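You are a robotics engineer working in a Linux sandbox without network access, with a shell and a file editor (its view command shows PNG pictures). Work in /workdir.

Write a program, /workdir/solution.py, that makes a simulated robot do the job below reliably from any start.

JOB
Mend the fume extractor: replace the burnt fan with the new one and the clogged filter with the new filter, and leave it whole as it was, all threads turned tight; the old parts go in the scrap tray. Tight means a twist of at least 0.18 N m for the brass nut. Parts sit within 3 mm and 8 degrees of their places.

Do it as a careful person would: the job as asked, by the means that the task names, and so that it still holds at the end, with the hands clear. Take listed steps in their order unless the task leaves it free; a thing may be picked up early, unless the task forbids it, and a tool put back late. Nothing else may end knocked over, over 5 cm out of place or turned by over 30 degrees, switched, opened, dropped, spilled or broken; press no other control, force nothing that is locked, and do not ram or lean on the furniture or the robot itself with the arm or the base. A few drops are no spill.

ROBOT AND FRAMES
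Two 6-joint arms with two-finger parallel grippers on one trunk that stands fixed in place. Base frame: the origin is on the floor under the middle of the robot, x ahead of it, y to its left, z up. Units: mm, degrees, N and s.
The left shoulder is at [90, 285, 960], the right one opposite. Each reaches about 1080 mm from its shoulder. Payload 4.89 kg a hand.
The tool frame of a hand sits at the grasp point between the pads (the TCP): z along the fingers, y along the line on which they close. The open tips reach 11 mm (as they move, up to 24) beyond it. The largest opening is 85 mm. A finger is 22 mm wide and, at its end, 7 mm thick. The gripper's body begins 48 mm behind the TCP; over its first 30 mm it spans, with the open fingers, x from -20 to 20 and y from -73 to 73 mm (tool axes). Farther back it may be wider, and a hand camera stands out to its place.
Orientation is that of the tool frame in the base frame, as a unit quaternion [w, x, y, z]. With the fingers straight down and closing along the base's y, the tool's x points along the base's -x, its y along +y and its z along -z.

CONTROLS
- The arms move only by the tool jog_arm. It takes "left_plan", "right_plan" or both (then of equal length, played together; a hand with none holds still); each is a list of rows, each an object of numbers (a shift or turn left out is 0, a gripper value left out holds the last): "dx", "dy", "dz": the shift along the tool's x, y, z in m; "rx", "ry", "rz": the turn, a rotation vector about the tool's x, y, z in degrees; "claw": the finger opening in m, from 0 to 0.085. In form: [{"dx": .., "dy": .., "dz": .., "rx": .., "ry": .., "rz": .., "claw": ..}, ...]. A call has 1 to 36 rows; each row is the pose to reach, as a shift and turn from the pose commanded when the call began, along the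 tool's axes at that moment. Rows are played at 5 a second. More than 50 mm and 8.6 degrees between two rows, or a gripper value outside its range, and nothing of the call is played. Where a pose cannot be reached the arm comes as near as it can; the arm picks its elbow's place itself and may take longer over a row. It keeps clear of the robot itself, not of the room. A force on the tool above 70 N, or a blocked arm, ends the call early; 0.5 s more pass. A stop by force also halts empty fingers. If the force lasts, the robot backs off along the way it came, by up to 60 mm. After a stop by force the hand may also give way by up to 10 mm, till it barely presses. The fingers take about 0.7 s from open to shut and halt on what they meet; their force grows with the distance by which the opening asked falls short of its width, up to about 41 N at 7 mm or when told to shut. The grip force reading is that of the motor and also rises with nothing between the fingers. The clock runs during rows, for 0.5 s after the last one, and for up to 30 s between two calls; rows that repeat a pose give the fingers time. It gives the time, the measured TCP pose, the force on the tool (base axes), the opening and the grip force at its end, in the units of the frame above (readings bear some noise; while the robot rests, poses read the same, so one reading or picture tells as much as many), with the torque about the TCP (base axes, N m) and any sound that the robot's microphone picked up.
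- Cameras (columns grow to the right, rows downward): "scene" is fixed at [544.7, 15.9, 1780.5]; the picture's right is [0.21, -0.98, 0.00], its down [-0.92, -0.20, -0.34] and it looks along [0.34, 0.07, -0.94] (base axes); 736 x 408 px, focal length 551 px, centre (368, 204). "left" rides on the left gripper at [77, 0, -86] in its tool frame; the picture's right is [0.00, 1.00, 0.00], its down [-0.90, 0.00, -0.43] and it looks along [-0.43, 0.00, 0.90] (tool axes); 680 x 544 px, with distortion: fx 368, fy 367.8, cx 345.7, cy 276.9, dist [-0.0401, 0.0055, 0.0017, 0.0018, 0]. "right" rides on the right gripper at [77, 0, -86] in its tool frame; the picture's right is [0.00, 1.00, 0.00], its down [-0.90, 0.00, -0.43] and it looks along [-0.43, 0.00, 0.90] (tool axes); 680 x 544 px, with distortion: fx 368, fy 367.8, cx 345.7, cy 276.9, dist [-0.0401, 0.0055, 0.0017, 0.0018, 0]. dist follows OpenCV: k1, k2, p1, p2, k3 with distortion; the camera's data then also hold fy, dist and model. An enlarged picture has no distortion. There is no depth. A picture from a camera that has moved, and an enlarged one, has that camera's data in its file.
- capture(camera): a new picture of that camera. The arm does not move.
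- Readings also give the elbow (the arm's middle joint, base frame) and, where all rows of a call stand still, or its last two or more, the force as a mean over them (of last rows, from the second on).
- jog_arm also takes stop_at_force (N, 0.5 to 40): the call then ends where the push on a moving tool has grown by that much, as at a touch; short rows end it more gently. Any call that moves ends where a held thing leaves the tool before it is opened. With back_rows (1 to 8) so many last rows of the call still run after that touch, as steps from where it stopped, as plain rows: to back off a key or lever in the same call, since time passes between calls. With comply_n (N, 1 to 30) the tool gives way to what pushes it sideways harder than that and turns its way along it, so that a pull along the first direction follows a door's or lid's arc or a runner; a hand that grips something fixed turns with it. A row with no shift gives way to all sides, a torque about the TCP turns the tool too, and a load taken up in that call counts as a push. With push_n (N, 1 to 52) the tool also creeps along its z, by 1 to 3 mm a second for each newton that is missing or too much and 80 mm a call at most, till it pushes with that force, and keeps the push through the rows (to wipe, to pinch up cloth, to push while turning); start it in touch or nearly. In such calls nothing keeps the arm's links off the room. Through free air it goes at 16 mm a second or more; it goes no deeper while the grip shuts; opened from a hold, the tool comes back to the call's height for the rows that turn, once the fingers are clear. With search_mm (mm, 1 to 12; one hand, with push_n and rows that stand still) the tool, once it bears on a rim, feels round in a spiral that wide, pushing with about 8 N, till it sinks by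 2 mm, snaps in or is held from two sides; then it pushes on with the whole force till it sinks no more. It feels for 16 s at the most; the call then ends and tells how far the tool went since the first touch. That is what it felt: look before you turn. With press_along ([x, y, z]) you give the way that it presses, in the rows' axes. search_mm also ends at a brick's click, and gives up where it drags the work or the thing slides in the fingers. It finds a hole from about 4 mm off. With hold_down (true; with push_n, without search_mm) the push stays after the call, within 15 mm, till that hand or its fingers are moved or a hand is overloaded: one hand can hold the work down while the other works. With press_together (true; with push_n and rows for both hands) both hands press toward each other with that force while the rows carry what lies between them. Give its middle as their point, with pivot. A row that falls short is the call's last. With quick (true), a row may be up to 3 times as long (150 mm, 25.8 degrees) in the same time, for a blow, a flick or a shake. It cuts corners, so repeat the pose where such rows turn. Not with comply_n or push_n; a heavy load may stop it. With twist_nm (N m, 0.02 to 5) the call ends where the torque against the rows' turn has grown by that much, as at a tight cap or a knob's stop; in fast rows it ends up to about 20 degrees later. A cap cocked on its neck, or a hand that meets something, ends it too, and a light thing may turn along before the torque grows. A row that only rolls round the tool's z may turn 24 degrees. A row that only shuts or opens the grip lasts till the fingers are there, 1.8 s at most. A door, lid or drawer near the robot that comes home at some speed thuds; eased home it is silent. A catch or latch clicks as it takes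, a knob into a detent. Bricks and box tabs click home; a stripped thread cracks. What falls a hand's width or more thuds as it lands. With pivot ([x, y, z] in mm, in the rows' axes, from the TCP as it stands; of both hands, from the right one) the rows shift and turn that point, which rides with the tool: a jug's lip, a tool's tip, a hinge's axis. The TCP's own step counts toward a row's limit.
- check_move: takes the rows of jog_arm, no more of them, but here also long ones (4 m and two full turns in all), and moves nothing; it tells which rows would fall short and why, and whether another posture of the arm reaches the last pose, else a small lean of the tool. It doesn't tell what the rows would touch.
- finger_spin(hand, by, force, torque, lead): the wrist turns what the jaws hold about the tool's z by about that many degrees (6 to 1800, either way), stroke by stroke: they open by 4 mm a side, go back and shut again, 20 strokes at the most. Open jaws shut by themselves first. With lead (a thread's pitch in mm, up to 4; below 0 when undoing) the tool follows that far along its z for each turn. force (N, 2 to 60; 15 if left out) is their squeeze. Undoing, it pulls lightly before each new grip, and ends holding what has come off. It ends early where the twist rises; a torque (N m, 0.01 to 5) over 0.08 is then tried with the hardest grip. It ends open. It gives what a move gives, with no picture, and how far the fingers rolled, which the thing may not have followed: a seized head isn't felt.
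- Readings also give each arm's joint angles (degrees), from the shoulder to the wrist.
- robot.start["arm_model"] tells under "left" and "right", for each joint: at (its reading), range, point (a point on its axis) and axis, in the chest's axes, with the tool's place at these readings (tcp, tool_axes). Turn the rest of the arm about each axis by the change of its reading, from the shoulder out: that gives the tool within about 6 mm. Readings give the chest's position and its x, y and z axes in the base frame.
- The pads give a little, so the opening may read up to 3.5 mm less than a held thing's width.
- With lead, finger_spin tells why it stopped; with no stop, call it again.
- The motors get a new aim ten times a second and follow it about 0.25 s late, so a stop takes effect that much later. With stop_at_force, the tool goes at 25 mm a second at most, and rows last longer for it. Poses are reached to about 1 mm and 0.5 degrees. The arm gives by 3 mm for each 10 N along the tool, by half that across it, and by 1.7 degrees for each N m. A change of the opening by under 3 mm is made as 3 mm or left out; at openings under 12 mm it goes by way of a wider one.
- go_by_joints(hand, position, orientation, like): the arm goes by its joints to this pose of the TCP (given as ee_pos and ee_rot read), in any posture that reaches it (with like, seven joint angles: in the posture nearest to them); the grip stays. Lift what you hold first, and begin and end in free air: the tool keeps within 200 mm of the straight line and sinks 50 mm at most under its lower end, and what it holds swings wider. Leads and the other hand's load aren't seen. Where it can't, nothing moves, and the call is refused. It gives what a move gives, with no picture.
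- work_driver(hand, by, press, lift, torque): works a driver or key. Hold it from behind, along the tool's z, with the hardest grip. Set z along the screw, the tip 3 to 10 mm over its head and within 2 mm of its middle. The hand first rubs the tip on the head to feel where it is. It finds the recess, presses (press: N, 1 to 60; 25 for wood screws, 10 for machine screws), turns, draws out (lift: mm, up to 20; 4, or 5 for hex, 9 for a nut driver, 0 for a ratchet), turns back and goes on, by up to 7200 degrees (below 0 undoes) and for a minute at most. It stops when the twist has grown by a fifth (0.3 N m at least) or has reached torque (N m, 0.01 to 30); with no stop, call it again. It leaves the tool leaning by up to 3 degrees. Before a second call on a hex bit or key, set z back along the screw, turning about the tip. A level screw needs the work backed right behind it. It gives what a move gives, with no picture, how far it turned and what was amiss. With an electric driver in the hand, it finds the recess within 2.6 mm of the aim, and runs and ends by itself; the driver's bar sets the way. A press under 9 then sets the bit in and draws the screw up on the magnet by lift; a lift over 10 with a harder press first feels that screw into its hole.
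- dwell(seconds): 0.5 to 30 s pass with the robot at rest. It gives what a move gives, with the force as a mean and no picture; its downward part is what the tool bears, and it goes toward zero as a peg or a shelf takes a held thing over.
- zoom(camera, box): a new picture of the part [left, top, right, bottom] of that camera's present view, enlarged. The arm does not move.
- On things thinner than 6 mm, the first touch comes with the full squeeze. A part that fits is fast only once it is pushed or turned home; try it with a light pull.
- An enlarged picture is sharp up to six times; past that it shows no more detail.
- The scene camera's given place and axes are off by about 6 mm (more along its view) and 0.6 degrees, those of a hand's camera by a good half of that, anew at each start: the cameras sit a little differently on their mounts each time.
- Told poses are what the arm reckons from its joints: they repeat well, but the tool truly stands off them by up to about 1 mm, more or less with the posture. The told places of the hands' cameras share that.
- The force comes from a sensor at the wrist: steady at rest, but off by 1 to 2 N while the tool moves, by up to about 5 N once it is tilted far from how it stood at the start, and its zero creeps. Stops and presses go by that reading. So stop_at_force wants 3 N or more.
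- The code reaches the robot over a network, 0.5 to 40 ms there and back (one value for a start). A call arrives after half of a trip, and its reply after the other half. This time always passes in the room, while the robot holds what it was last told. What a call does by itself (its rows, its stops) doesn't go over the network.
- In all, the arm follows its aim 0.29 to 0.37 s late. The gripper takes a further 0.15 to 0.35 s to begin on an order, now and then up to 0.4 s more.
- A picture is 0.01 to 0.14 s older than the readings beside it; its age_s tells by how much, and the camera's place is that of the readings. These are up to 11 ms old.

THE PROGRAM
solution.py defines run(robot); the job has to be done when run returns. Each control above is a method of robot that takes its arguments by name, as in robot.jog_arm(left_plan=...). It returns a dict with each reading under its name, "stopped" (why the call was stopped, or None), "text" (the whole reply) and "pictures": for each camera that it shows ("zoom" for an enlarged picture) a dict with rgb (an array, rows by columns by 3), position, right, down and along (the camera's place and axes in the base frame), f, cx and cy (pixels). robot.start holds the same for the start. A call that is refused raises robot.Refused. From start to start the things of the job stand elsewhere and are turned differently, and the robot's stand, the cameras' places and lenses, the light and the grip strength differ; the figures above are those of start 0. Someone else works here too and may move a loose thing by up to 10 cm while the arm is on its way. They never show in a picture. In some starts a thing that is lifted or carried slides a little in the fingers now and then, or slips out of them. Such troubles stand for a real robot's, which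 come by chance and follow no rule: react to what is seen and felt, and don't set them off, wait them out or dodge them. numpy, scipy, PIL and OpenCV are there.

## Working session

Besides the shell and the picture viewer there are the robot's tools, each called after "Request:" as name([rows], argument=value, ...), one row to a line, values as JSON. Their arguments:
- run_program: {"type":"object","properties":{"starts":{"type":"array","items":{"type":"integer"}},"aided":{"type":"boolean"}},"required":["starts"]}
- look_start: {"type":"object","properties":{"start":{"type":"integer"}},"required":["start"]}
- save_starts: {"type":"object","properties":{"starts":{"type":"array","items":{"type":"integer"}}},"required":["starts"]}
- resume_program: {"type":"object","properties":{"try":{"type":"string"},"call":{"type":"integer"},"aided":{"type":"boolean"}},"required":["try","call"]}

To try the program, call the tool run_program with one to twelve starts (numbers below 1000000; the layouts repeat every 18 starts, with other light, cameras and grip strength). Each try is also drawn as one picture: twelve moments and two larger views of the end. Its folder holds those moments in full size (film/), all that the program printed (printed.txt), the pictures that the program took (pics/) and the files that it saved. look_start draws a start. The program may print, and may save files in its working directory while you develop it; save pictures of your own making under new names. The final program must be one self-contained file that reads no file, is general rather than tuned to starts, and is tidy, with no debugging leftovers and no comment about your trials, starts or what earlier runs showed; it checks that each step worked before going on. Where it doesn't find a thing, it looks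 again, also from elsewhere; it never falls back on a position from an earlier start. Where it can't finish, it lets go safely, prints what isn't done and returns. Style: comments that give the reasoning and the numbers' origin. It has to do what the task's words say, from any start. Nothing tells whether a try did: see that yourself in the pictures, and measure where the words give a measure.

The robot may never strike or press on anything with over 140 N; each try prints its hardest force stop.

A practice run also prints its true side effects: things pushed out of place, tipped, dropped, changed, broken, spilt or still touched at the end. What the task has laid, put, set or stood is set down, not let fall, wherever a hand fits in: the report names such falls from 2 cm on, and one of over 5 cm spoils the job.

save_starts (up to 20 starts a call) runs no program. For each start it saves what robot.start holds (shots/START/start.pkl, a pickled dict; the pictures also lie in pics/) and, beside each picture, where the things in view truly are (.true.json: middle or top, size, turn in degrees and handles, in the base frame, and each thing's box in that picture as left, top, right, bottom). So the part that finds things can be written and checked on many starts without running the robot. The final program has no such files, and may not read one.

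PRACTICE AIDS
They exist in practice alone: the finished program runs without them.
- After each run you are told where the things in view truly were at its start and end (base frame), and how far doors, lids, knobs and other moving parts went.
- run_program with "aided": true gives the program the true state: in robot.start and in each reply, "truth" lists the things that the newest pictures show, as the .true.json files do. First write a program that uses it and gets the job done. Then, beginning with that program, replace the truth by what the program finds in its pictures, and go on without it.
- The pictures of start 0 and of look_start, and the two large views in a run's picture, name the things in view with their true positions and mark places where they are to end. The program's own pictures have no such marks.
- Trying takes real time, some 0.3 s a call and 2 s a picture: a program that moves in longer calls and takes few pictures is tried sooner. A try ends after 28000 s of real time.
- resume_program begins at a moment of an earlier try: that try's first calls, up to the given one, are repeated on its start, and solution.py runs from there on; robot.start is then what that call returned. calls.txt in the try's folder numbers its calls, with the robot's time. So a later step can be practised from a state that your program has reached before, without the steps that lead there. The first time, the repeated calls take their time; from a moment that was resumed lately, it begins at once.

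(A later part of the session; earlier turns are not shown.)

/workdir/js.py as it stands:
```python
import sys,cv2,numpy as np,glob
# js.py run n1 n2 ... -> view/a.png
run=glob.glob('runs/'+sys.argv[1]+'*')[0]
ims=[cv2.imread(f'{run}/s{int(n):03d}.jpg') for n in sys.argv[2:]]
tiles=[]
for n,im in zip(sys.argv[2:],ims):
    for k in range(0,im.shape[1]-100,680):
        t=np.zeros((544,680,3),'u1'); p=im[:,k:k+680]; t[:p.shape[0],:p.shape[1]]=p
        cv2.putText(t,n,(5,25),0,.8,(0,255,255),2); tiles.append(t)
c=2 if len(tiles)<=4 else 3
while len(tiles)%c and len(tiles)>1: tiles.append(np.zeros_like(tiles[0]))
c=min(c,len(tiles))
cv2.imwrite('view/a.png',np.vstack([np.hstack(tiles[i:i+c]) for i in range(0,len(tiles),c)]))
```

Request:
run_program(starts=[1009,1010,1011,1013,1015,1021], aided=true)

```text
start 1009: the program ran to its end; ended at 1817 s after 675 calls; force stops 0; side effects: none; picture: runs/025_start1009/film.png
truly, at the start (base frame, mm): new fan middle [706.0, 200.0, 772.0], turned -132.0 degrees; fan duct middle [817.0, -50.0, 825.0], turned -90.0 degrees; new filter middle [827.0, 155.0, 770.0], turned 122.0 degrees; intake grille middle [817.0, -50.0, 853.0], turned -90.0 degrees; brass nut middle [817.0, -5.0, 866.0], turned -90.0 degrees; brass nut middle [817.0, -95.0, 866.0], turned -90.0 degrees; burnt fan middle [817.0, -50.0, 808.0], turned -90.0 degrees; clogged filter middle [817.0, -50.0, 840.0], turned -90.0 degrees; scrap top [837.0, -320.0, 766.0], turned -90.0 degrees; blue press top middle [781.0, -543.0, 850.0], turned to 0.0 degrees (shut 0.0, open 20.0); gel bottle cap middle [781.0, -543.0, 836.0], turned 154.0 degrees; scrap tray middle [837.0, -320.0, 774.0], turned -90.0 degrees; hand gel bottle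 middle [781.0, -543.0, 794.0], turned 154.0 degrees; extractor case middle [817.0, -50.0, 816.0], turned -90.0 degrees; project board middle [782.0, -50.0, 756.0], turned -90.0 degrees
truly, at the end (base frame, mm): new fan middle [706.0, 200.0, 772.0], turned -132.0 degrees; fan duct middle [817.0, -51.0, 825.0], turned -90.0 degrees; new filter middle [827.0, 155.0, 770.0], turned 122.0 degrees; intake grille middle [817.0, -51.0, 853.0], turned -90.0 degrees; brass nut middle [818.0, -6.0, 866.0], turned -90.0 degrees; brass nut middle [749.0, 150.0, 769.0], turned -149.0 degrees; burnt fan middle [817.0, -51.0, 808.0], turned -91.0 degrees; clogged filter middle [817.0, -51.0, 840.0], turned -90.0 degrees; scrap top [837.0, -320.0, 766.0], turned -90.0 degrees; project board middle [782.0, -50.0, 756.0], turned -90.0 degrees; extractor case middle [817.0, -51.0, 816.0], turned -90.0 degrees; rechargeable battery middle [937.0, 129.0, 778.0], turned 95.0 degrees; rechargeable battery middle [937.0, 165.0, 778.0], turned 58.0 degrees; rechargeable battery middle [937.0, 201.0, 778.0], turned 21.0 degrees; battery rack middle [955.0, 165.0, 761.0], turned -90.0 degrees; rechargeable battery middle [973.0, 129.0, 778.0], turned -16.0 degrees
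truly, parts that move: blue press top turns from 0 (shut) to 20 (open) degrees: 0 at the start, 0 to 0 on the way, 0 at the end
Trying again: the first nut is not where it was.
Trying again: the first nut is not where it was.
Trying again: the first nut is not where it was.
Trying again: the first nut is not where it was.
Trying again: no grip on the first nut was free.
Trying again: no grip on the first nut was free.
Trying again: the first nut is not where it was.
Trying again: no grip on the first nut was free.
Trying again: no grip on the first nut was free.
Trying again: no grip on the first nut was free.
Trying again: no grip on the first nut was free.
Trying again: no grip on the first nut was free.
Trying again: no grip on the first nut was free.
Trying again: no grip on the first nut was free.
Trying again: no grip on the first nut was free.
Trying again: no grip on the first nut was free.
Trying again: no grip on the first nut was free.
Trying again: no grip on the first nut was free.
GAVE UP it went wrong twelve times

start 1010: the program ran to its end; ended at 3158 s after 1239 calls; force stops 0; side effects: fx nut2 on the floor; picture: runs/025_start1010/film.png
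truly, at the start (base frame, mm): new fan middle [802.0, 176.0, 772.0], turned 106.0 degrees; fan duct middle [867.0, 50.0, 825.0], turned -90.0 degrees; new filter middle [917.0, 257.0, 770.0], turned -79.0 degrees; intake grille middle [867.0, 50.0, 853.0], turned -90.0 degrees; brass nut middle [867.0, 95.0, 866.0], turned -90.0 degrees; brass nut middle [867.0, 5.0, 866.0], turned -90.0 degrees; clogged filter middle [867.0, 50.0, 840.0], turned -90.0 degrees; scrap top [887.0, -220.0, 766.0], turned -90.0 degrees
truly, at the end (base frame, mm): new fan middle [802.0, 176.0, 772.0], turned 106.0 degrees; fan duct middle [866.0, 49.0, 825.0], turned -91.0 degrees; new filter middle [917.0, 257.0, 770.0], turned -79.0 degrees; intake grille middle [866.0, 49.0, 853.0], turned -91.0 degrees; brass nut middle [867.0, 94.0, 866.0], turned -91.0 degrees; brass nut middle [668.0, 326.0, 7.0], turned 50.0 degrees; clogged filter middle [866.0, 49.0, 840.0], turned -91.0 degrees; scrap top [887.0, -220.0, 766.0], turned -90.0 degrees; scrap tray middle [887.0, -220.0, 774.0], turned -90.0 degrees; gel bottle cap middle [831.0, -443.0, 836.0], turned 154.0 degrees; blue press top middle [831.0, -443.0, 850.0], turned to 0.0 degrees (shut 0.0, open 20.0); hand gel bottle middle [831.0, -443.0, 794.0], turned 154.0 degrees; small usb plug middle [1178.0, -383.0, 753.0], turned -58.0 degrees; large steel washer middle [1078.0, -52.0, 752.0], turned -90.0 degrees; audio lead middle [1196.0, -503.0, 759.0]; adapter lead middle [1217.0, -520.0, 769.0]
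truly, parts that move: blue press top turns from 0 (shut) to 20 (open) degrees: 0 at the start, 0 to 0 on the way, 0 at the end; test button slides from 0 (shut) to 2 (open) mm: -0 at the start, -0 to -0 on the way, -0 at the end; battery charger lid turns from 0 (shut) to 125 (open) degrees: -0 at the start, -0 to -0 on the way, -0 at the end
Trying again: the first nut is not where it was.
Trying again: the first nut is not where it was.
Trying again: the first nut is not where it was.
Trying again: the first nut did not come to rest where it should.
Trying again: the first nut did not come to rest where it should.
Trying again: the first nut is not where it was.
Trying again: the first nut did not come to rest where it should.
Trying again: the first nut did not come to rest where it should.
Trying again: the first nut is not where it was.
Trying again: no grip on the first nut was free.
Trying again: no grip on the first nut was free.
Trying again: no grip on the first nut was free.
Trying again: no grip on the first nut was free.
Trying again: no grip on the first nut was free.
Trying again: no grip on the first nut was free.
Trying again: no grip on the first nut was free.
Trying again: no grip on the first nut was free.
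Trying again: no grip on the first nut was free.
Trying again: no grip on the first nut was free.
Trying again: no grip on the first nut was free.
Trying again: no grip on the first nut was free.
GAVE UP it went wrong twelve times

start 1011: the program ran to its end; ended at 932 s after 461 calls; force stops 0; side effects: fx fan is still touched; picture: runs/025_start1011/film.png
truly, at the start (base frame, mm): new fan middle [809.0, 113.0, 772.0], turned -162.0 degrees; fan duct middle [817.0, -50.0, 825.0], turned -90.0 degrees; new filter middle [840.0, 274.0, 770.0], turned 57.0 degrees; intake grille middle [817.0, -50.0, 853.0], turned -90.0 degrees; brass nut middle [817.0, -5.0, 866.0], turned -90.0 degrees; brass nut middle [817.0, -95.0, 866.0], turned -90.0 degrees; burnt fan middle [817.0, -50.0, 808.0], turned -90.0 degrees; clogged filter middle [817.0, -50.0, 840.0], turned -90.0 degrees; scrap top [837.0, -320.0, 766.0], turned -90.0 degrees; project board middle [782.0, -50.0, 756.0], turned -90.0 degrees; extractor case middle [817.0, -50.0, 816.0], turned -90.0 degrees
truly, at the end (base frame, mm): new fan middle [708.0, 151.0, 811.0], turned 0.0 degrees; fan duct middle [817.0, -50.0, 825.0], turned -90.0 degrees; new filter middle [840.0, 274.0, 770.0], turned 57.0 degrees; intake grille middle [817.0, -50.0, 853.0], turned -90.0 degrees; brass nut middle [817.0, -5.0, 866.0], turned -90.0 degrees; brass nut middle [817.0, -95.0, 866.0], turned -90.0 degrees; burnt fan middle [817.0, -50.0, 808.0], turned -90.0 degrees; clogged filter middle [817.0, -50.0, 840.0], turned -90.0 degrees; scrap top [837.0, -320.0, 766.0], turned -90.0 degrees; project board middle [782.0, -50.0, 756.0], turned -90.0 degrees; extractor case middle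 [817.0, -50.0, 816.0], turned -90.0 degrees; rechargeable battery middle [937.0, 201.0, 778.0], turned 21.0 degrees; battery rack middle [955.0, 165.0, 761.0], turned -90.0 degrees; circuit board middle [955.0, 345.0, 757.0], turned -90.0 degrees; battery tester middle [1092.0, 135.0, 779.0], turned -90.0 degrees; blue press top middle [781.0, -543.0, 850.0], turned to 0.0 degrees (shut 0.0, open 20.0)
truly, parts that move: blue press top turns from 0 (shut) to 20 (open) degrees: 0 at the start, 0 to 0 on the way, 0 at the end; test button slides from 0 (shut) to 2 (open) mm: -0 at the start, -0 to -0 on the way, -0 at the end; battery tester lid turns from 0 (shut) to 125 (open) degrees: -0 at the start, -0 to -0 on the way, -0 at the end; battery charger lid turns from 0 (shut) to 125 (open) degrees: -0 at the start, -0 to -0 on the way, -0 at the end
Trying again: the new fan does not show in the fingers.
Trying again: the new fan is not where it was.
Trying again: the new fan did not come to rest where it should.
Trying again: the new fan is not where it was.
Trying again: the new fan is not where it was.
Trying again: the new fan is not where it was.
Trying again: the new fan did not come to rest where it should.
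Trying again: the new fan does not show in the fingers.
Trying again: the new fan did not come to rest where it should.
Trying again: the new fan did not come to rest where it should.
Trying again: the new fan does not show in the fingers.
Trying again: the new fan did not come to rest where it should.
GAVE UP it went wrong twelve times

start 1013: the program ran to its end; ended at 1233 s after 435 calls; force stops 0; side effects: none; picture: runs/025_start1013/film.png
truly, at the start (base frame, mm): new fan middle [616.0, 80.0, 772.0], turned 22.0 degrees; fan duct middle [717.0, 0.0, 825.0], turned -90.0 degrees; new filter middle [613.0, 246.0, 770.0], turned 124.0 degrees; intake grille middle [717.0, 0.0, 853.0], turned -90.0 degrees; brass nut middle [717.0, 45.0, 866.0], turned -90.0 degrees; brass nut middle [717.0, -45.0, 866.0], turned -90.0 degrees; burnt fan middle [717.0, 0.0, 808.0], turned -90.0 degrees; clogged filter middle [717.0, 0.0, 840.0], turned -90.0 degrees; scrap top [737.0, -270.0, 766.0], turned -90.0 degrees; rechargeable battery middle [837.0, 251.0, 778.0], turned 21.0 degrees; rechargeable battery middle [837.0, 215.0, 778.0], turned 58.0 degrees; rechargeable battery middle [837.0, 179.0, 778.0], turned 95.0 degrees; extractor case middle [717.0, 0.0, 816.0], turned -90.0 degrees; blue press top middle [681.0, -493.0, 850.0], turned to 0.0 degrees (shut 0.0, open 20.0); project board middle [682.0, 0.0, 756.0], turned -90.0 degrees; gel bottle cap middle [681.0, -493.0, 836.0], turned 154.0 degrees
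truly, at the end (base frame, mm): new fan middle [616.0, 80.0, 772.0], turned 22.0 degrees; fan duct middle [717.0, -1.0, 825.0], turned -90.0 degrees; new filter middle [613.0, 246.0, 770.0], turned 124.0 degrees; intake grille middle [717.0, -1.0, 853.0], turned -90.0 degrees; brass nut middle [718.0, 44.0, 866.0], turned -90.0 degrees; brass nut middle [627.0, -165.0, 769.0], turned -177.0 degrees; burnt fan middle [717.0, -1.0, 808.0], turned -90.0 degrees; clogged filter middle [717.0, -1.0, 840.0], turned -90.0 degrees; scrap top [737.0, -270.0, 766.0], turned -90.0 degrees; scrap tray middle [737.0, -270.0, 774.0], turned -90.0 degrees; project board middle [682.0, 0.0, 756.0], turned -90.0 degrees; extractor case middle [717.0, -1.0, 816.0], turned -90.0 degrees; large steel washer middle [928.0, -102.0, 752.0], turned -90.0 degrees; hand gel bottle middle [681.0, -493.0, 794.0], turned 154.0 degrees; gel bottle cap middle [681.0, -493.0, 836.0], turned 154.0 degrees; rechargeable battery middle [837.0, 179.0, 778.0], turned 95.0 degrees
truly, parts that move: blue press top turns from 0 (shut) to 20 (open) degrees: 0 at the start, 0 to 0 on the way, 0 at the end
Trying again: the first nut is not where it was.
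Trying again: the first nut is not where it was.
Trying again: the first nut is not where it was.
Trying again: the first nut is not where it was.
Trying again: the first nut is not where it was.
Trying again: the first nut is not where it was.
Trying again: the first nut does not show in the fingers.
Trying again: the first nut is not where it was.
Trying again: the first nut is not where it was.
Trying again: the first nut is not where it was.
Trying again: the first nut does not show in the fingers.
Trying again: the first nut is not where it was.
GAVE UP it went wrong twelve times

start 1015: the program ran to its end; ended at 1077 s after 468 calls; force stops 0; side effects: none; picture: runs/025_start1015/film.png
truly, at the start (base frame, mm): new fan middle [608.0, 82.0, 772.0], turned -133.0 degrees; fan duct middle [717.0, 0.0, 825.0], turned -90.0 degrees; new filter middle [676.0, 264.0, 770.0], turned -88.0 degrees; intake grille middle [717.0, 0.0, 853.0], turned -90.0 degrees; brass nut middle [717.0, 45.0, 866.0], turned -90.0 degrees; brass nut middle [717.0, -45.0, 866.0], turned -90.0 degrees; burnt fan middle [717.0, 0.0, 808.0], turned -90.0 degrees; clogged filter middle [717.0, 0.0, 840.0], turned -90.0 degrees; scrap top [737.0, -270.0, 766.0], turned -90.0 degrees; rechargeable battery middle [837.0, 251.0, 778.0], turned 21.0 degrees; rechargeable battery middle [837.0, 215.0, 778.0], turned 58.0 degrees; rechargeable battery middle [837.0, 179.0, 778.0], turned 95.0 degrees; rechargeable battery middle [873.0, 251.0, 778.0], turned -90.0 degrees; rechargeable battery middle [873.0, 215.0, 778.0], turned -53.0 degrees; battery rack middle [855.0, 215.0, 761.0], turned -90.0 degrees; circuit board middle [855.0, 395.0, 757.0], turned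 -90.0 degrees
truly, at the end (base frame, mm): new fan middle [608.0, 202.0, 787.0], turned -165.0 degrees; fan duct middle [717.0, 0.0, 825.0], turned -90.0 degrees; new filter middle [676.0, 264.0, 770.0], turned -88.0 degrees; intake grille middle [717.0, 0.0, 853.0], turned -90.0 degrees; brass nut middle [717.0, 45.0, 866.0], turned -90.0 degrees; brass nut middle [717.0, -45.0, 866.0], turned -90.0 degrees; burnt fan middle [717.0, 0.0, 808.0], turned -90.0 degrees; clogged filter middle [717.0, 0.0, 840.0], turned -90.0 degrees; scrap top [737.0, -270.0, 766.0], turned -90.0 degrees; project board middle [682.0, 0.0, 756.0], turned -90.0 degrees; extractor case middle [717.0, 0.0, 816.0], turned -90.0 degrees; rechargeable battery middle [837.0, 215.0, 778.0], turned 58.0 degrees; rechargeable battery middle [837.0, 251.0, 778.0], turned 21.0 degrees; battery rack middle [855.0, 215.0, 761.0], turned -90.0 degrees; rechargeable battery middle [873.0, 251.0, 778.0], turned -90.0 degrees; circuit board middle [855.0, 395.0, 757.0], turned -90.0 degrees
truly, parts that move: blue press top turns from 0 (shut) to 20 (open) degrees: 0 at the start, 0 to 0 on the way, 0 at the end
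Trying again: the new fan did not come to rest where it should.
Trying again: the new fan did not come to rest where it should.
Trying again: the new fan did not come to rest where it should.
Trying again: the new fan did not come to rest where it should.
Trying again: the new fan did not come to rest where it should.
Trying again: the new fan is not where it was.
Trying again: the new fan did not come to rest where it should.
Trying again: the new fan does not show in the fingers.
Trying again: the new fan did not come to rest where it should.
Trying again: the new fan is not where it was.
Trying again: the new fan is not where it was.
Trying again: the new fan is not where it was.
GAVE UP it went wrong twelve times

start 1021: the program ran to its end; ended at 1892 s after 690 calls; force stops 0; side effects: none; picture: runs/025_start1021/film.png
truly, at the start (base frame, mm): new fan middle [552.0, 236.0, 772.0], turned -43.0 degrees; fan duct middle [667.0, 100.0, 825.0], turned -90.0 degrees; new filter middle [676.0, 280.0, 770.0], turned -29.0 degrees; intake grille middle [667.0, 100.0, 853.0], turned -90.0 degrees; brass nut middle [667.0, 145.0, 866.0], turned -90.0 degrees; brass nut middle [667.0, 55.0, 866.0], turned -90.0 degrees; burnt fan middle [667.0, 100.0, 808.0], turned -90.0 degrees; clogged filter middle [667.0, 100.0, 840.0], turned -90.0 degrees; scrap top [687.0, -170.0, 766.0], turned -90.0 degrees; blue press top middle [631.0, -393.0, 850.0], turned to 0.0 degrees (shut 0.0, open 20.0); gel bottle cap middle [631.0, -393.0, 836.0], turned 154.0 degrees; scrap tray middle [687.0, -170.0, 774.0], turned -90.0 degrees; hand gel bottle middle [631.0, -393.0, 794.0], turned 154.0 degrees; extractor case middle [667.0, 100.0, 816.0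], turned -90.0 degrees; large steel washer middle [878.0, -2.0, 752.0], turned -90.0 degrees; project board middle [632.0, 100.0, 756.0], turned -90.0 degrees
truly, at the end (base frame, mm): new fan middle [552.0, 236.0, 772.0], turned -43.0 degrees; fan duct middle [667.0, 100.0, 825.0], turned -90.0 degrees; new filter middle [676.0, 280.0, 770.0], turned -29.0 degrees; intake grille middle [667.0, 100.0, 853.0], turned -90.0 degrees; brass nut middle [667.0, 145.0, 866.0], turned -90.0 degrees; brass nut middle [579.0, 97.0, 769.0], turned -164.0 degrees; burnt fan middle [667.0, 100.0, 808.0], turned -90.0 degrees; clogged filter middle [667.0, 100.0, 840.0], turned -90.0 degrees; scrap top [687.0, -170.0, 766.0], turned -90.0 degrees; project board middle [632.0, 100.0, 756.0], turned -90.0 degrees; extractor case middle [667.0, 100.0, 816.0], turned -90.0 degrees; scrap tray middle [687.0, -170.0, 774.0], turned -90.0 degrees; blue press top middle [631.0, -393.0, 850.0], turned to 0.0 degrees (shut 0.0, open 20.0); rechargeable battery middle [787.0, 279.0, 778.0], turned 95.0 degrees; gel bottle cap middle [631.0, -393.0, 836.0], turned 154.0 degrees; large steel washer middle [878.0, -2.0, 752.0], turned -90.0 degrees
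truly, parts that move: blue press top turns from 0 (shut) to 20 (open) degrees: 0 at the start, 0 to 0 on the way, 0 at the end; battery tester lid turns from 0 (shut) to 125 (open) degrees: -0 at the start, -0 to -0 on the way, -0 at the end; battery charger lid turns from 0 (shut) to 125 (open) degrees: -0 at the start, -0 to -0 on the way, -0 at the end
Trying again: the first nut is not where it was.
Trying again: the first nut is not where it was.
Trying again: the first nut is not where it was.
Trying again: the first nut is not where it was.
Trying again: the first nut is not where it was.
Trying again: the first nut is not where it was.
Trying again: the first nut cannot be put anywhere as it is held.
Trying again: the first nut slipped out of the fingers.
Trying again: the first nut does not show in the fingers.
Trying again: the first nut is not where it was.
Trying again: the first nut is not where it was.
Trying again: the first nut does not show in the fingers.
Trying again: no grip on the first nut was free.
Trying again: no grip on the first nut was free.
Trying again: no grip on the first nut was free.
Trying again: no grip on the first nut was free.
Trying again: the fingers shut on something else than the first nut.
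Trying again: no grip on the first nut was free.
Trying again: no grip on the first nut was free.
Trying again: no grip on the first nut was free.
Trying again: no grip on the first nut was free.
Trying again: no grip on the first nut was free.
Trying again: no grip on the first nut was free.
GAVE UP it went wrong twelve times
```

```bash
cd /workdir && awk '/===== step/{f=1} f' runs/025_start1015/log.txt | grep -vE ' (creep|travel) ' | cut -c1-170 | head -60
```

```text
===== step [] 17:48:32 cpu 31
  plan new fan cost 50.6 right 62 lean 35 7.2s
   #42 track blue 50 [607.8  82.3 772.8] y-42.6 t0.0 s0.80 n141 c0.70 q0.75  | from [607.6  82.  772.8]
   #43 track blue 50 [608.1  82.1 772.6] y-42.7 t0.1 s0.81 n143 c0.70 q0.76  | from [607.8  82.3 772.8]
165s r straddle [599.5  90.  789. ] w 62.1 F [0.2, -1.4, 1.7] G 0.0  
   #44 track blue 50 [608.2  82.  772.8] y-42.8 t0.0 s0.80 n90 c0.62 q0.71  | from [607.8  82.3 772.8]
   #45 track blue 50 [608.   82.2 772.8] y-42.8 t0.5 s0.79 n84 c0.63 q0.72  | from [608.2  82.  772.8]
168s r grip [599.4  90.  789. ] w 49.9 F [0.0, -1.3, 1.9] G 36.2  
170s r lift [599.3  89.9 803.7] w 49.9 F [-0.1, -1.3, 0.5] G 37.0  
   #46 check_grip blue 50 [-0.4  0.2 20.1] y-179.9 t144.5 s0.89 n55 c0.58 q0.79  | from [-0.4  0.1 20. ]
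   #47 check_grip blue 50 [-0.3  0.2 20.1] y-180.0 t144.9 s0.95 n61 c0.63 q0.85  | from [-0.4  0.2 20.1]
182s r set_down [605.7 182.9 828.1] w 49.9 F [0.2, 1.2, -1.3] G 36.7  
185s r set_down [605.9 182.9 798.7] w 49.9 F [0.3, 1.0, 2.1] G 36.8  
   #48 check_grip blue 50 [-0.3  0.2 20.1] y-179.9 t144.8 s0.88 n56 c0.64 q0.74  | from [-0.3  0.2 20.1]
188s r set_down [605.9 182.8 822.8] w 49.9 F [0.1, 0.9, -2.3] G 36.2  
!!!!! Trying again: the new fan did not come to rest where it should.
204s r unload [582.  153.  788.7] w 49.9 F [0.3, 1.4, 0.4] G 36.9 stopped in row 18 (right hand): the force on the tool change 
205s r grip [582.  152.9 788.7] w 60.0 F [0.2, 1.0, -0.4] G 0.0  
207s r release [582.  152.9 813.9] w 60.0 F [0.3, 1.1, -1.5] G 0.1  
   #49 spot blue 50 [582.1 164.2 772.1] y90.1 t0.0 s0.80 n140 c1.00 q0.70  | from [562.3 154.  773.1]
   #50 spot blue 50 [582.1 165.  770.9] y-180.0 t3.3 s0.82 n145 c1.00 q0.71  | from [423.5 137.9 779.8]
   #51 confirm blue 50 [581.9 164.2 772.8] y-179.8 t0.2 s0.84 n296 c0.98 q0.75  | from [582.1 165.  770.9]
   #52 confirm blue 50 [581.9 164.2 772.8] y-89.8 t0.1 s0.85 n298 c0.98 q0.75  | from [575.4 158.5 778.7]
   #53 confirm blue 50 [583.7 180.2 768.4] y-6.5 t79.0 s0.24 n57 c0.95 q0.17 BAD | from [580.8 172.6 792.9]
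   #54 confirm blue 50 [581.9 164.2 772.7] y-89.8 t179.9 s0.78 n175 c0.08 q0.66 BAD | from [589.1 172.9 778.7]
   HUNTED #54 new fan [581.9 164.2 772.8] y90.2 t0.0 TRUE [([582.0, 164.0, 772.0], 0.0, 0)]
  plan new fan cost 48.8 right 62 lean 35 4.9s
   #55 track blue 50 [582.6 164.  772.8] y90.1 t0.0 s0.80 n134 c1.00 q0.72  | from [581.9 164.2 772.8]
   #56 track blue 50 [582.7 163.9 772.7] y90.1 t1.0 s0.81 n136 c1.00 q0.73  | from [582.6 164.  772.8]
243s r straddle [582.5 152.7 789. ] w 62.1 F [0.3, 1.1, -0.6] G 0.0  
   #57 track blue 50 [582.5 163.8 772.8] y90.1 t0.0 s0.92 n154 c0.97 q0.78  | from [582.6 164.  772.8]
   #58 track blue 50 [582.5 163.7 772.5] y90.1 t1.0 s0.95 n159 c0.97 q0.80  | from [582.5 163.8 772.8]
247s r grip [582.5 152.7 789.1] w 49.9 F [0.3, 0.9, -0.3] G 36.9  
249s r lift [582.3 153.  803.8] w 49.9 F [0.1, 1.2, -1.6] G 36.7  
   #59 check_grip blue 50 [-0.2  0.2 20. ] y-0.2 t145.1 s0.96 n130 c0.92 q0.84  | from [-0.2 -0.  19.7]
   #60 check_grip blue 50 [-0.3  0.2 20.1] y-0.1 t145.0 s0.75 n102 c0.75 q0.66  | from [-0.2  0.2 20. ]
263s r set_down [607.  183.  828.5] w 49.9 F [0.2, 1.0, -1.4] G 36.7  
267s r set_down [606.9 182.9 798.8] w 49.9 F [-0.3, 1.0, 1.0] G 36.8  
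   #61 check_grip blue 50 [-0.3  0.2 20.2] y-0.0 t145.0 s0.73 n99 c0.73 q0.65  | from [-0.3  0.2 20.1]
269s r set_down [607.  183.1 822.7] w 49.9 F [0.4, 1.0, -2.4] G 36.5  
!!!!! Trying again: the new fan did not come to rest where it should.
285s r unload [581.7 154.1 789.3] w 49.9 F [0.3, 1.1, -0.1] G 37.0 stopped in row 19 (right hand): the force on the tool change 
287s r grip [581.7 154.  789.3] w 60.0 F [0.0, 0.9, -0.5] G 0.0  
289s r release [581.7 154.  813.7] w 60.0 F [0.3, 0.8, -1.5] G 0.1  
   #62 spot blue 50 [581.6 166.1 774. ] y89.9 t0.0 s0.69 n121 c1.00 q0.59  | from [570.1 159.4 773.1]
   #63 spot blue 50 [581.5 166.  773.8] y179.8 t1.0 s0.67 n118 c1.00 q0.58  | from [433.1 215.8 779.8]
   #64 confirm blue 50 [581.8 165.6 772.6] y90.2 t0.4 s0.82 n290 c0.91 q0.73  | from [581.6 166.1 774. ]
   #65 confirm blue 50 [581.8 165.6 772.6] y90.2 t0.4 s0.82 n290 c0.91 q0.73  | from [595.4 184.9 783.1]
   #66 confirm blue 50 [561.5 167.8 789.2] y91.2 t88.3 s0.52 n67 c0.90 q0.43 BAD | from [560.  168.9 797.3]
   #67 confirm blue 50 [581.8 165.6 772.5] y90.2 t179.5 s0.76 n171 c0.14 q0.63 BAD | from [567.  149.4 783.1]
   HUNTED #67 new fan [581.9 165.5 772.6] y90.2 t0.0 TRUE [([582.0, 165.0, 772.0], 0.0, 0)]
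   #68 track red 210 [ 736.5 -270.8  775.1] y-89.9 t0.0 s0.84 n206 c1.00 q0.77  | from [ 736.8 -270.5  775.1]
   #69 track_by_top teal 112 [716.1  -0.3 854.1] y90.0 t0.0 s1.00 n20 c0.75 q0.94 BAD | from [716.6  -0.1 854.1]
   #70 track white 160 [715.8   0.7 781.1] y90.0 t0.0 s0.93 n74 c1.00 q0.93  | from [716.6  -0.1 781.1]
   #71 track blue 50 None s0.00 n0 c0.00 q0.00 BAD | from [581.9 165.5 772.6]
   #72 track blue 50 [581.6 165.6 772.6] y90.2 t0.0 s0.72 n127 c0.99 q0.65  | from [581.9 165.5 772.6]
   #73 track blue 50 [582.3 165.9 771.5] y90.1 t3.5 s0.84 n148 c1.00 q0.72  | from [581.6 165.6 772.6]
   #74 track white 112 [675.6 264.4 770.4] y-87.8 t0.0 s0.97 n177 c0.96 q0.97  | from [675.4 263.9 770.4]
   #75 track white 112 [675.  263.9 771.4] y-87.8 t0.3 s0.96 n174 c0.96 q0.96  | from [675.6 264.4 770.4]
  plan new fan cost 48.5 right 62 lean 35 4.9s
```

```bash
cd /workdir && awk '/===== step/{f=1} f' runs/025_start1013/log.txt | grep -vE ' (creep|travel) |spot' | cut -c1-170 | head -60
```

```text
===== step [] 17:51:32 cpu 37
  plan first nut cost 49.7 right 38 lean 45 17.3s
   #61 track yellow 26 [ 717.7 -121.2  770. ] y-150.3 t0.0 s0.94 n68 c0.82 q0.85  | from [ 717.7 -121.4  770. ]
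   #62 track yellow 26 [ 717.7 -121.8  770.3] y-150.3 t0.5 s0.94 n68 c0.82 q0.85  | from [ 717.7 -121.2  770. ]
427s r straddle [ 717.9 -130.3  789.8] w 39.2 F [-1.1, -0.3, 0.9] G 0.0  
   #63 track yellow 26 [708.6 -80.6 770. ] y-148.4 t0.0 s0.33 n14 c0.00 q0.28 BAD | from [ 717.7 -121.2  770. ]
!!!!! Trying again: the first nut is not where it was.
429s r recover [ 718.  -130.2  815. ] w 39.2 F [-1.7, -0.4, 0.7] G 0.0  
   #66 confirm yellow 26 [ 717.7 -120.8  769. ] y-68.5 t0.5 s0.81 n116 c1.00 q0.74  | from [ 717.1 -118.8  761.3]
   #67 confirm yellow 26 [ 717.7 -120.8  768.9] y-161.0 t1.1 s0.81 n116 c1.00 q0.74  | from [ 707.1 -102.8  768.5]
   #68 confirm yellow 26 [ 720.  -118.5  762.9] y-115.5 t88.1 s0.39 n56 c1.00 q0.32 BAD | from [711.6 -99.  773.6]
   #69 confirm yellow 26 [ 717.4 -120.7  774.2] y-174.3 t171.3 s0.49 n95 c1.00 q0.43 BAD | from [ 718.8 -117.5  768.7]
   #70 confirm yellow 26 [ 717.8 -120.9  769. ] y-132.6 t2.0 s0.78 n112 c1.00 q0.72  | from [710.6 -99.3 770.5]
   HUNTED #70 first nut [ 717.8 -120.8  769. ] y-158.5 t0.0 TRUE [([717.0, -121.0, 769.0], -54.0, 0)]
  plan first nut cost 53.0 right 38 lean 45 16.1s
   #71 track yellow 26 [ 718.8 -119.4  769. ] y-138.1 t0.0 s0.92 n66 c0.51 q0.83  | from [ 717.8 -120.8  769. ]
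   #72 track yellow 26 [ 717.7 -120.8  769.8] y-138.1 t1.2 s0.96 n69 c0.46 q0.86  | from [ 718.8 -119.4  769. ]
475s r straddle [ 711.1 -125.9  789.4] w 38.3 F [-0.4, -0.9, 0.8] G 0.0  
   #73 track yellow 26 [ 707.7 -127.7  769. ] y-161.5 t0.0 s0.65 n31 c0.62 q0.47 BAD | from [ 718.8 -119.4  769. ]
!!!!! Trying again: the first nut is not where it was.
478s r recover [ 711.  -125.8  814.5] w 38.3 F [-1.1, -0.6, 0.4] G 0.1  
   #76 confirm yellow 26 [ 717.9 -120.8  768.8] y-0.9 t0.8 s0.82 n118 c1.00 q0.75  | from [ 720.1 -119.6  760.3]
   #77 confirm yellow 26 [ 717.9 -120.9  768.8] y-68.3 t0.7 s0.80 n115 c1.00 q0.73  | from [ 709.8 -103.6  768.6]
   #78 confirm yellow 26 [ 719.8 -118.7  763. ] y-128.0 t86.1 s0.34 n53 c1.00 q0.29 BAD | from [714.3 -99.8 773.8]
   #79 confirm yellow 26 [ 717.5 -120.7  774.1] y24.1 t173.2 s0.54 n104 c1.00 q0.48 BAD | from [ 721.5 -118.3  768.9]
   #80 confirm yellow 26 [ 717.9 -120.9  768.8] y-113.2 t1.5 s0.81 n117 c1.00 q0.74  | from [ 713.2 -100.1  770.7]
   HUNTED #80 first nut [ 717.9 -120.8  768.8] y179.1 t0.0 TRUE [([717.0, -121.0, 769.0], -54.0, 0)]
   #81 track red 210 [ 737.5 -271.1  774.5] y90.0 t0.0 s1.00 n182 c1.00 q0.96  | from [ 737.6 -270.8  774.5]
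   #82 track yellow 26 [ 718.2 -121.4  768.8] y179.1 t0.0 s0.61 n44 c1.00 q0.53  | from [ 717.9 -120.8  768.8]
   #83 track yellow 26 [ 718.2 -121.   768.2] y179.1 t2.6 s0.61 n44 c1.00 q0.53  | from [ 718.2 -121.4  768.8]
   #84 track_by_top teal 112 [717.7  -2.2 853.5] y-90.6 t0.0 s0.74 n112 c0.91 q0.61  | from [717.5  -1.2 853.5]
   #85 track blue 50 [616.7  78.1 771.9] y21.5 t0.0 s0.63 n52 c0.73 q0.55  | from [616.4  80.  771.9]
   #86 track blue 50 [616.2  80.7 769.9] y21.7 t0.5 s0.64 n53 c0.73 q0.57  | from [616.7  78.1 771.9]
   #87 track white 112 [613.8 243.2 769.9] y-55.6 t0.0 s0.86 n145 c1.00 q0.79  | from [613.3 245.8 769.9]
   #88 track white 112 [614.4 240.9 771. ] y-56.1 t0.7 s0.86 n147 c1.00 q0.80  | from [613.8 243.2 769.9]
  plan first nut cost 49.7 right 38 lean 45 10.9s
   #89 track yellow 26 [ 718.1 -118.5  768.8] y179.1 t0.0 s0.78 n56 c0.83 q0.72  | from [ 718.2 -121.4  768.8]
   #90 track yellow 26 [ 717.7 -121.5  770.1] y179.1 t0.2 s0.90 n65 c0.84 q0.81  | from [ 718.1 -118.5  768.8]
524s r straddle [ 718.3 -129.5  789.4] w 38.0 F [-1.6, -0.2, 1.4] G 0.0  
   #91 track yellow 26 None s0.00 n0 c0.00 q0.00 BAD | from [ 718.1 -118.5  768.8]
!!!!! Trying again: the first nut is not where it was.
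526s r recover [ 718.1 -129.6  814.5] w 38.0 F [-1.6, -0.4, 0.6] G 0.0  
   #94 confirm yellow 26 [ 717.8 -120.8  769.1] y-41.6 t1.1 s0.80 n115 c1.00 q0.74  | from [ 717.  -118.7  761.4]
   #95 confirm yellow 26 [ 717.9 -120.8  769.1] y-0.6 t1.7 s0.79 n114 c1.00 q0.73  | from [ 710.  -122.8  768.4]
   #96 confirm yellow 26 [ 719.4 -119.3  763.2] y-131.7 t86.4 s0.36 n59 c1.00 q0.29 BAD | from [ 714.6 -119.6  773.6]
   #97 confirm yellow 26 [ 717.5 -120.7  774.4] y22.3 t174.0 s0.49 n94 c1.00 q0.44 BAD | from [ 721.8 -138.3  768.7]
   #98 confirm yellow 26 [ 717.7 -120.8  769.1] y149.9 t0.7 s0.79 n114 c1.00 q0.73  | from [ 713.5 -119.6  770.5]
   HUNTED #98 first nut [ 717.8 -120.8  769.1] y168.5 t0.0 TRUE [([717.0, -121.0, 769.0], -54.0, 0)]
   #99 track red 210 [ 737.4 -271.3  774.5] y90.0 t0.0 s1.00 n182 c1.00 q0.97  | from [ 737.5 -271.1  774.5]
   #100 track yellow 26 [ 717.9 -121.8  769.1] y168.4 t0.0 s0.67 n48 c1.00 q0.58  | from [ 717.8 -120.8  769.1]
   #101 track yellow 26 [ 717.9 -120.9  767.8] y168.4 t2.2 s0.68 n49 c1.00 q0.59  | from [ 717.9 -121.8  769.1]
   #102 track_by_top teal 112 [717.6  -2.5 853.5] y-90.5 t0.0 s0.75 n119 c0.91 q0.61  | from [717.8  -0.2 853.5]
   #103 track blue 50 [616.5  78.  771.9] y21.2 t0.0 s0.59 n45 c0.56 q0.52  | from [616.7  78.1 771.9]
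   #104 track blue 50 [616.1  80.5 769.8] y20.8 t0.7 s0.62 n48 c0.54 q0.54  | from [616.5  78.  771.9]
   #105 track white 112 [613.8 242.9 769.9] y-55.6 t0.0 s0.86 n144 c1.00 q0.80  | from [613.8 243.2 769.9]
   #106 track white 112 [614.3 240.5 771.2] y-56.0 t0.6 s0.86 n144 c1.00 q0.80  | from [613.8 242.9 769.9]
  plan first nut cost 53.0 right 38 lean 45 14.0s
   #107 track yellow 26 [ 719.  -119.4  769.1] y168.4 t0.0 s0.88 n63 c0.42 q0.81  | from [ 717.9 -121.8  769.1]
   #108 track yellow 26 [ 717.6 -120.7  769.9] y168.4 t1.0 s0.94 n68 c0.42 q0.86  | from [ 719.  -119.4  769.1]
578s r straddle [ 712.4 -127.5  789.4] w 38.3 F [-0.8, -1.0, 0.9] G 0.1  
```

```bash
cd /workdir && python js.py 025_start1013 61 63 71 73 82 85
```

```text
(no output)
```

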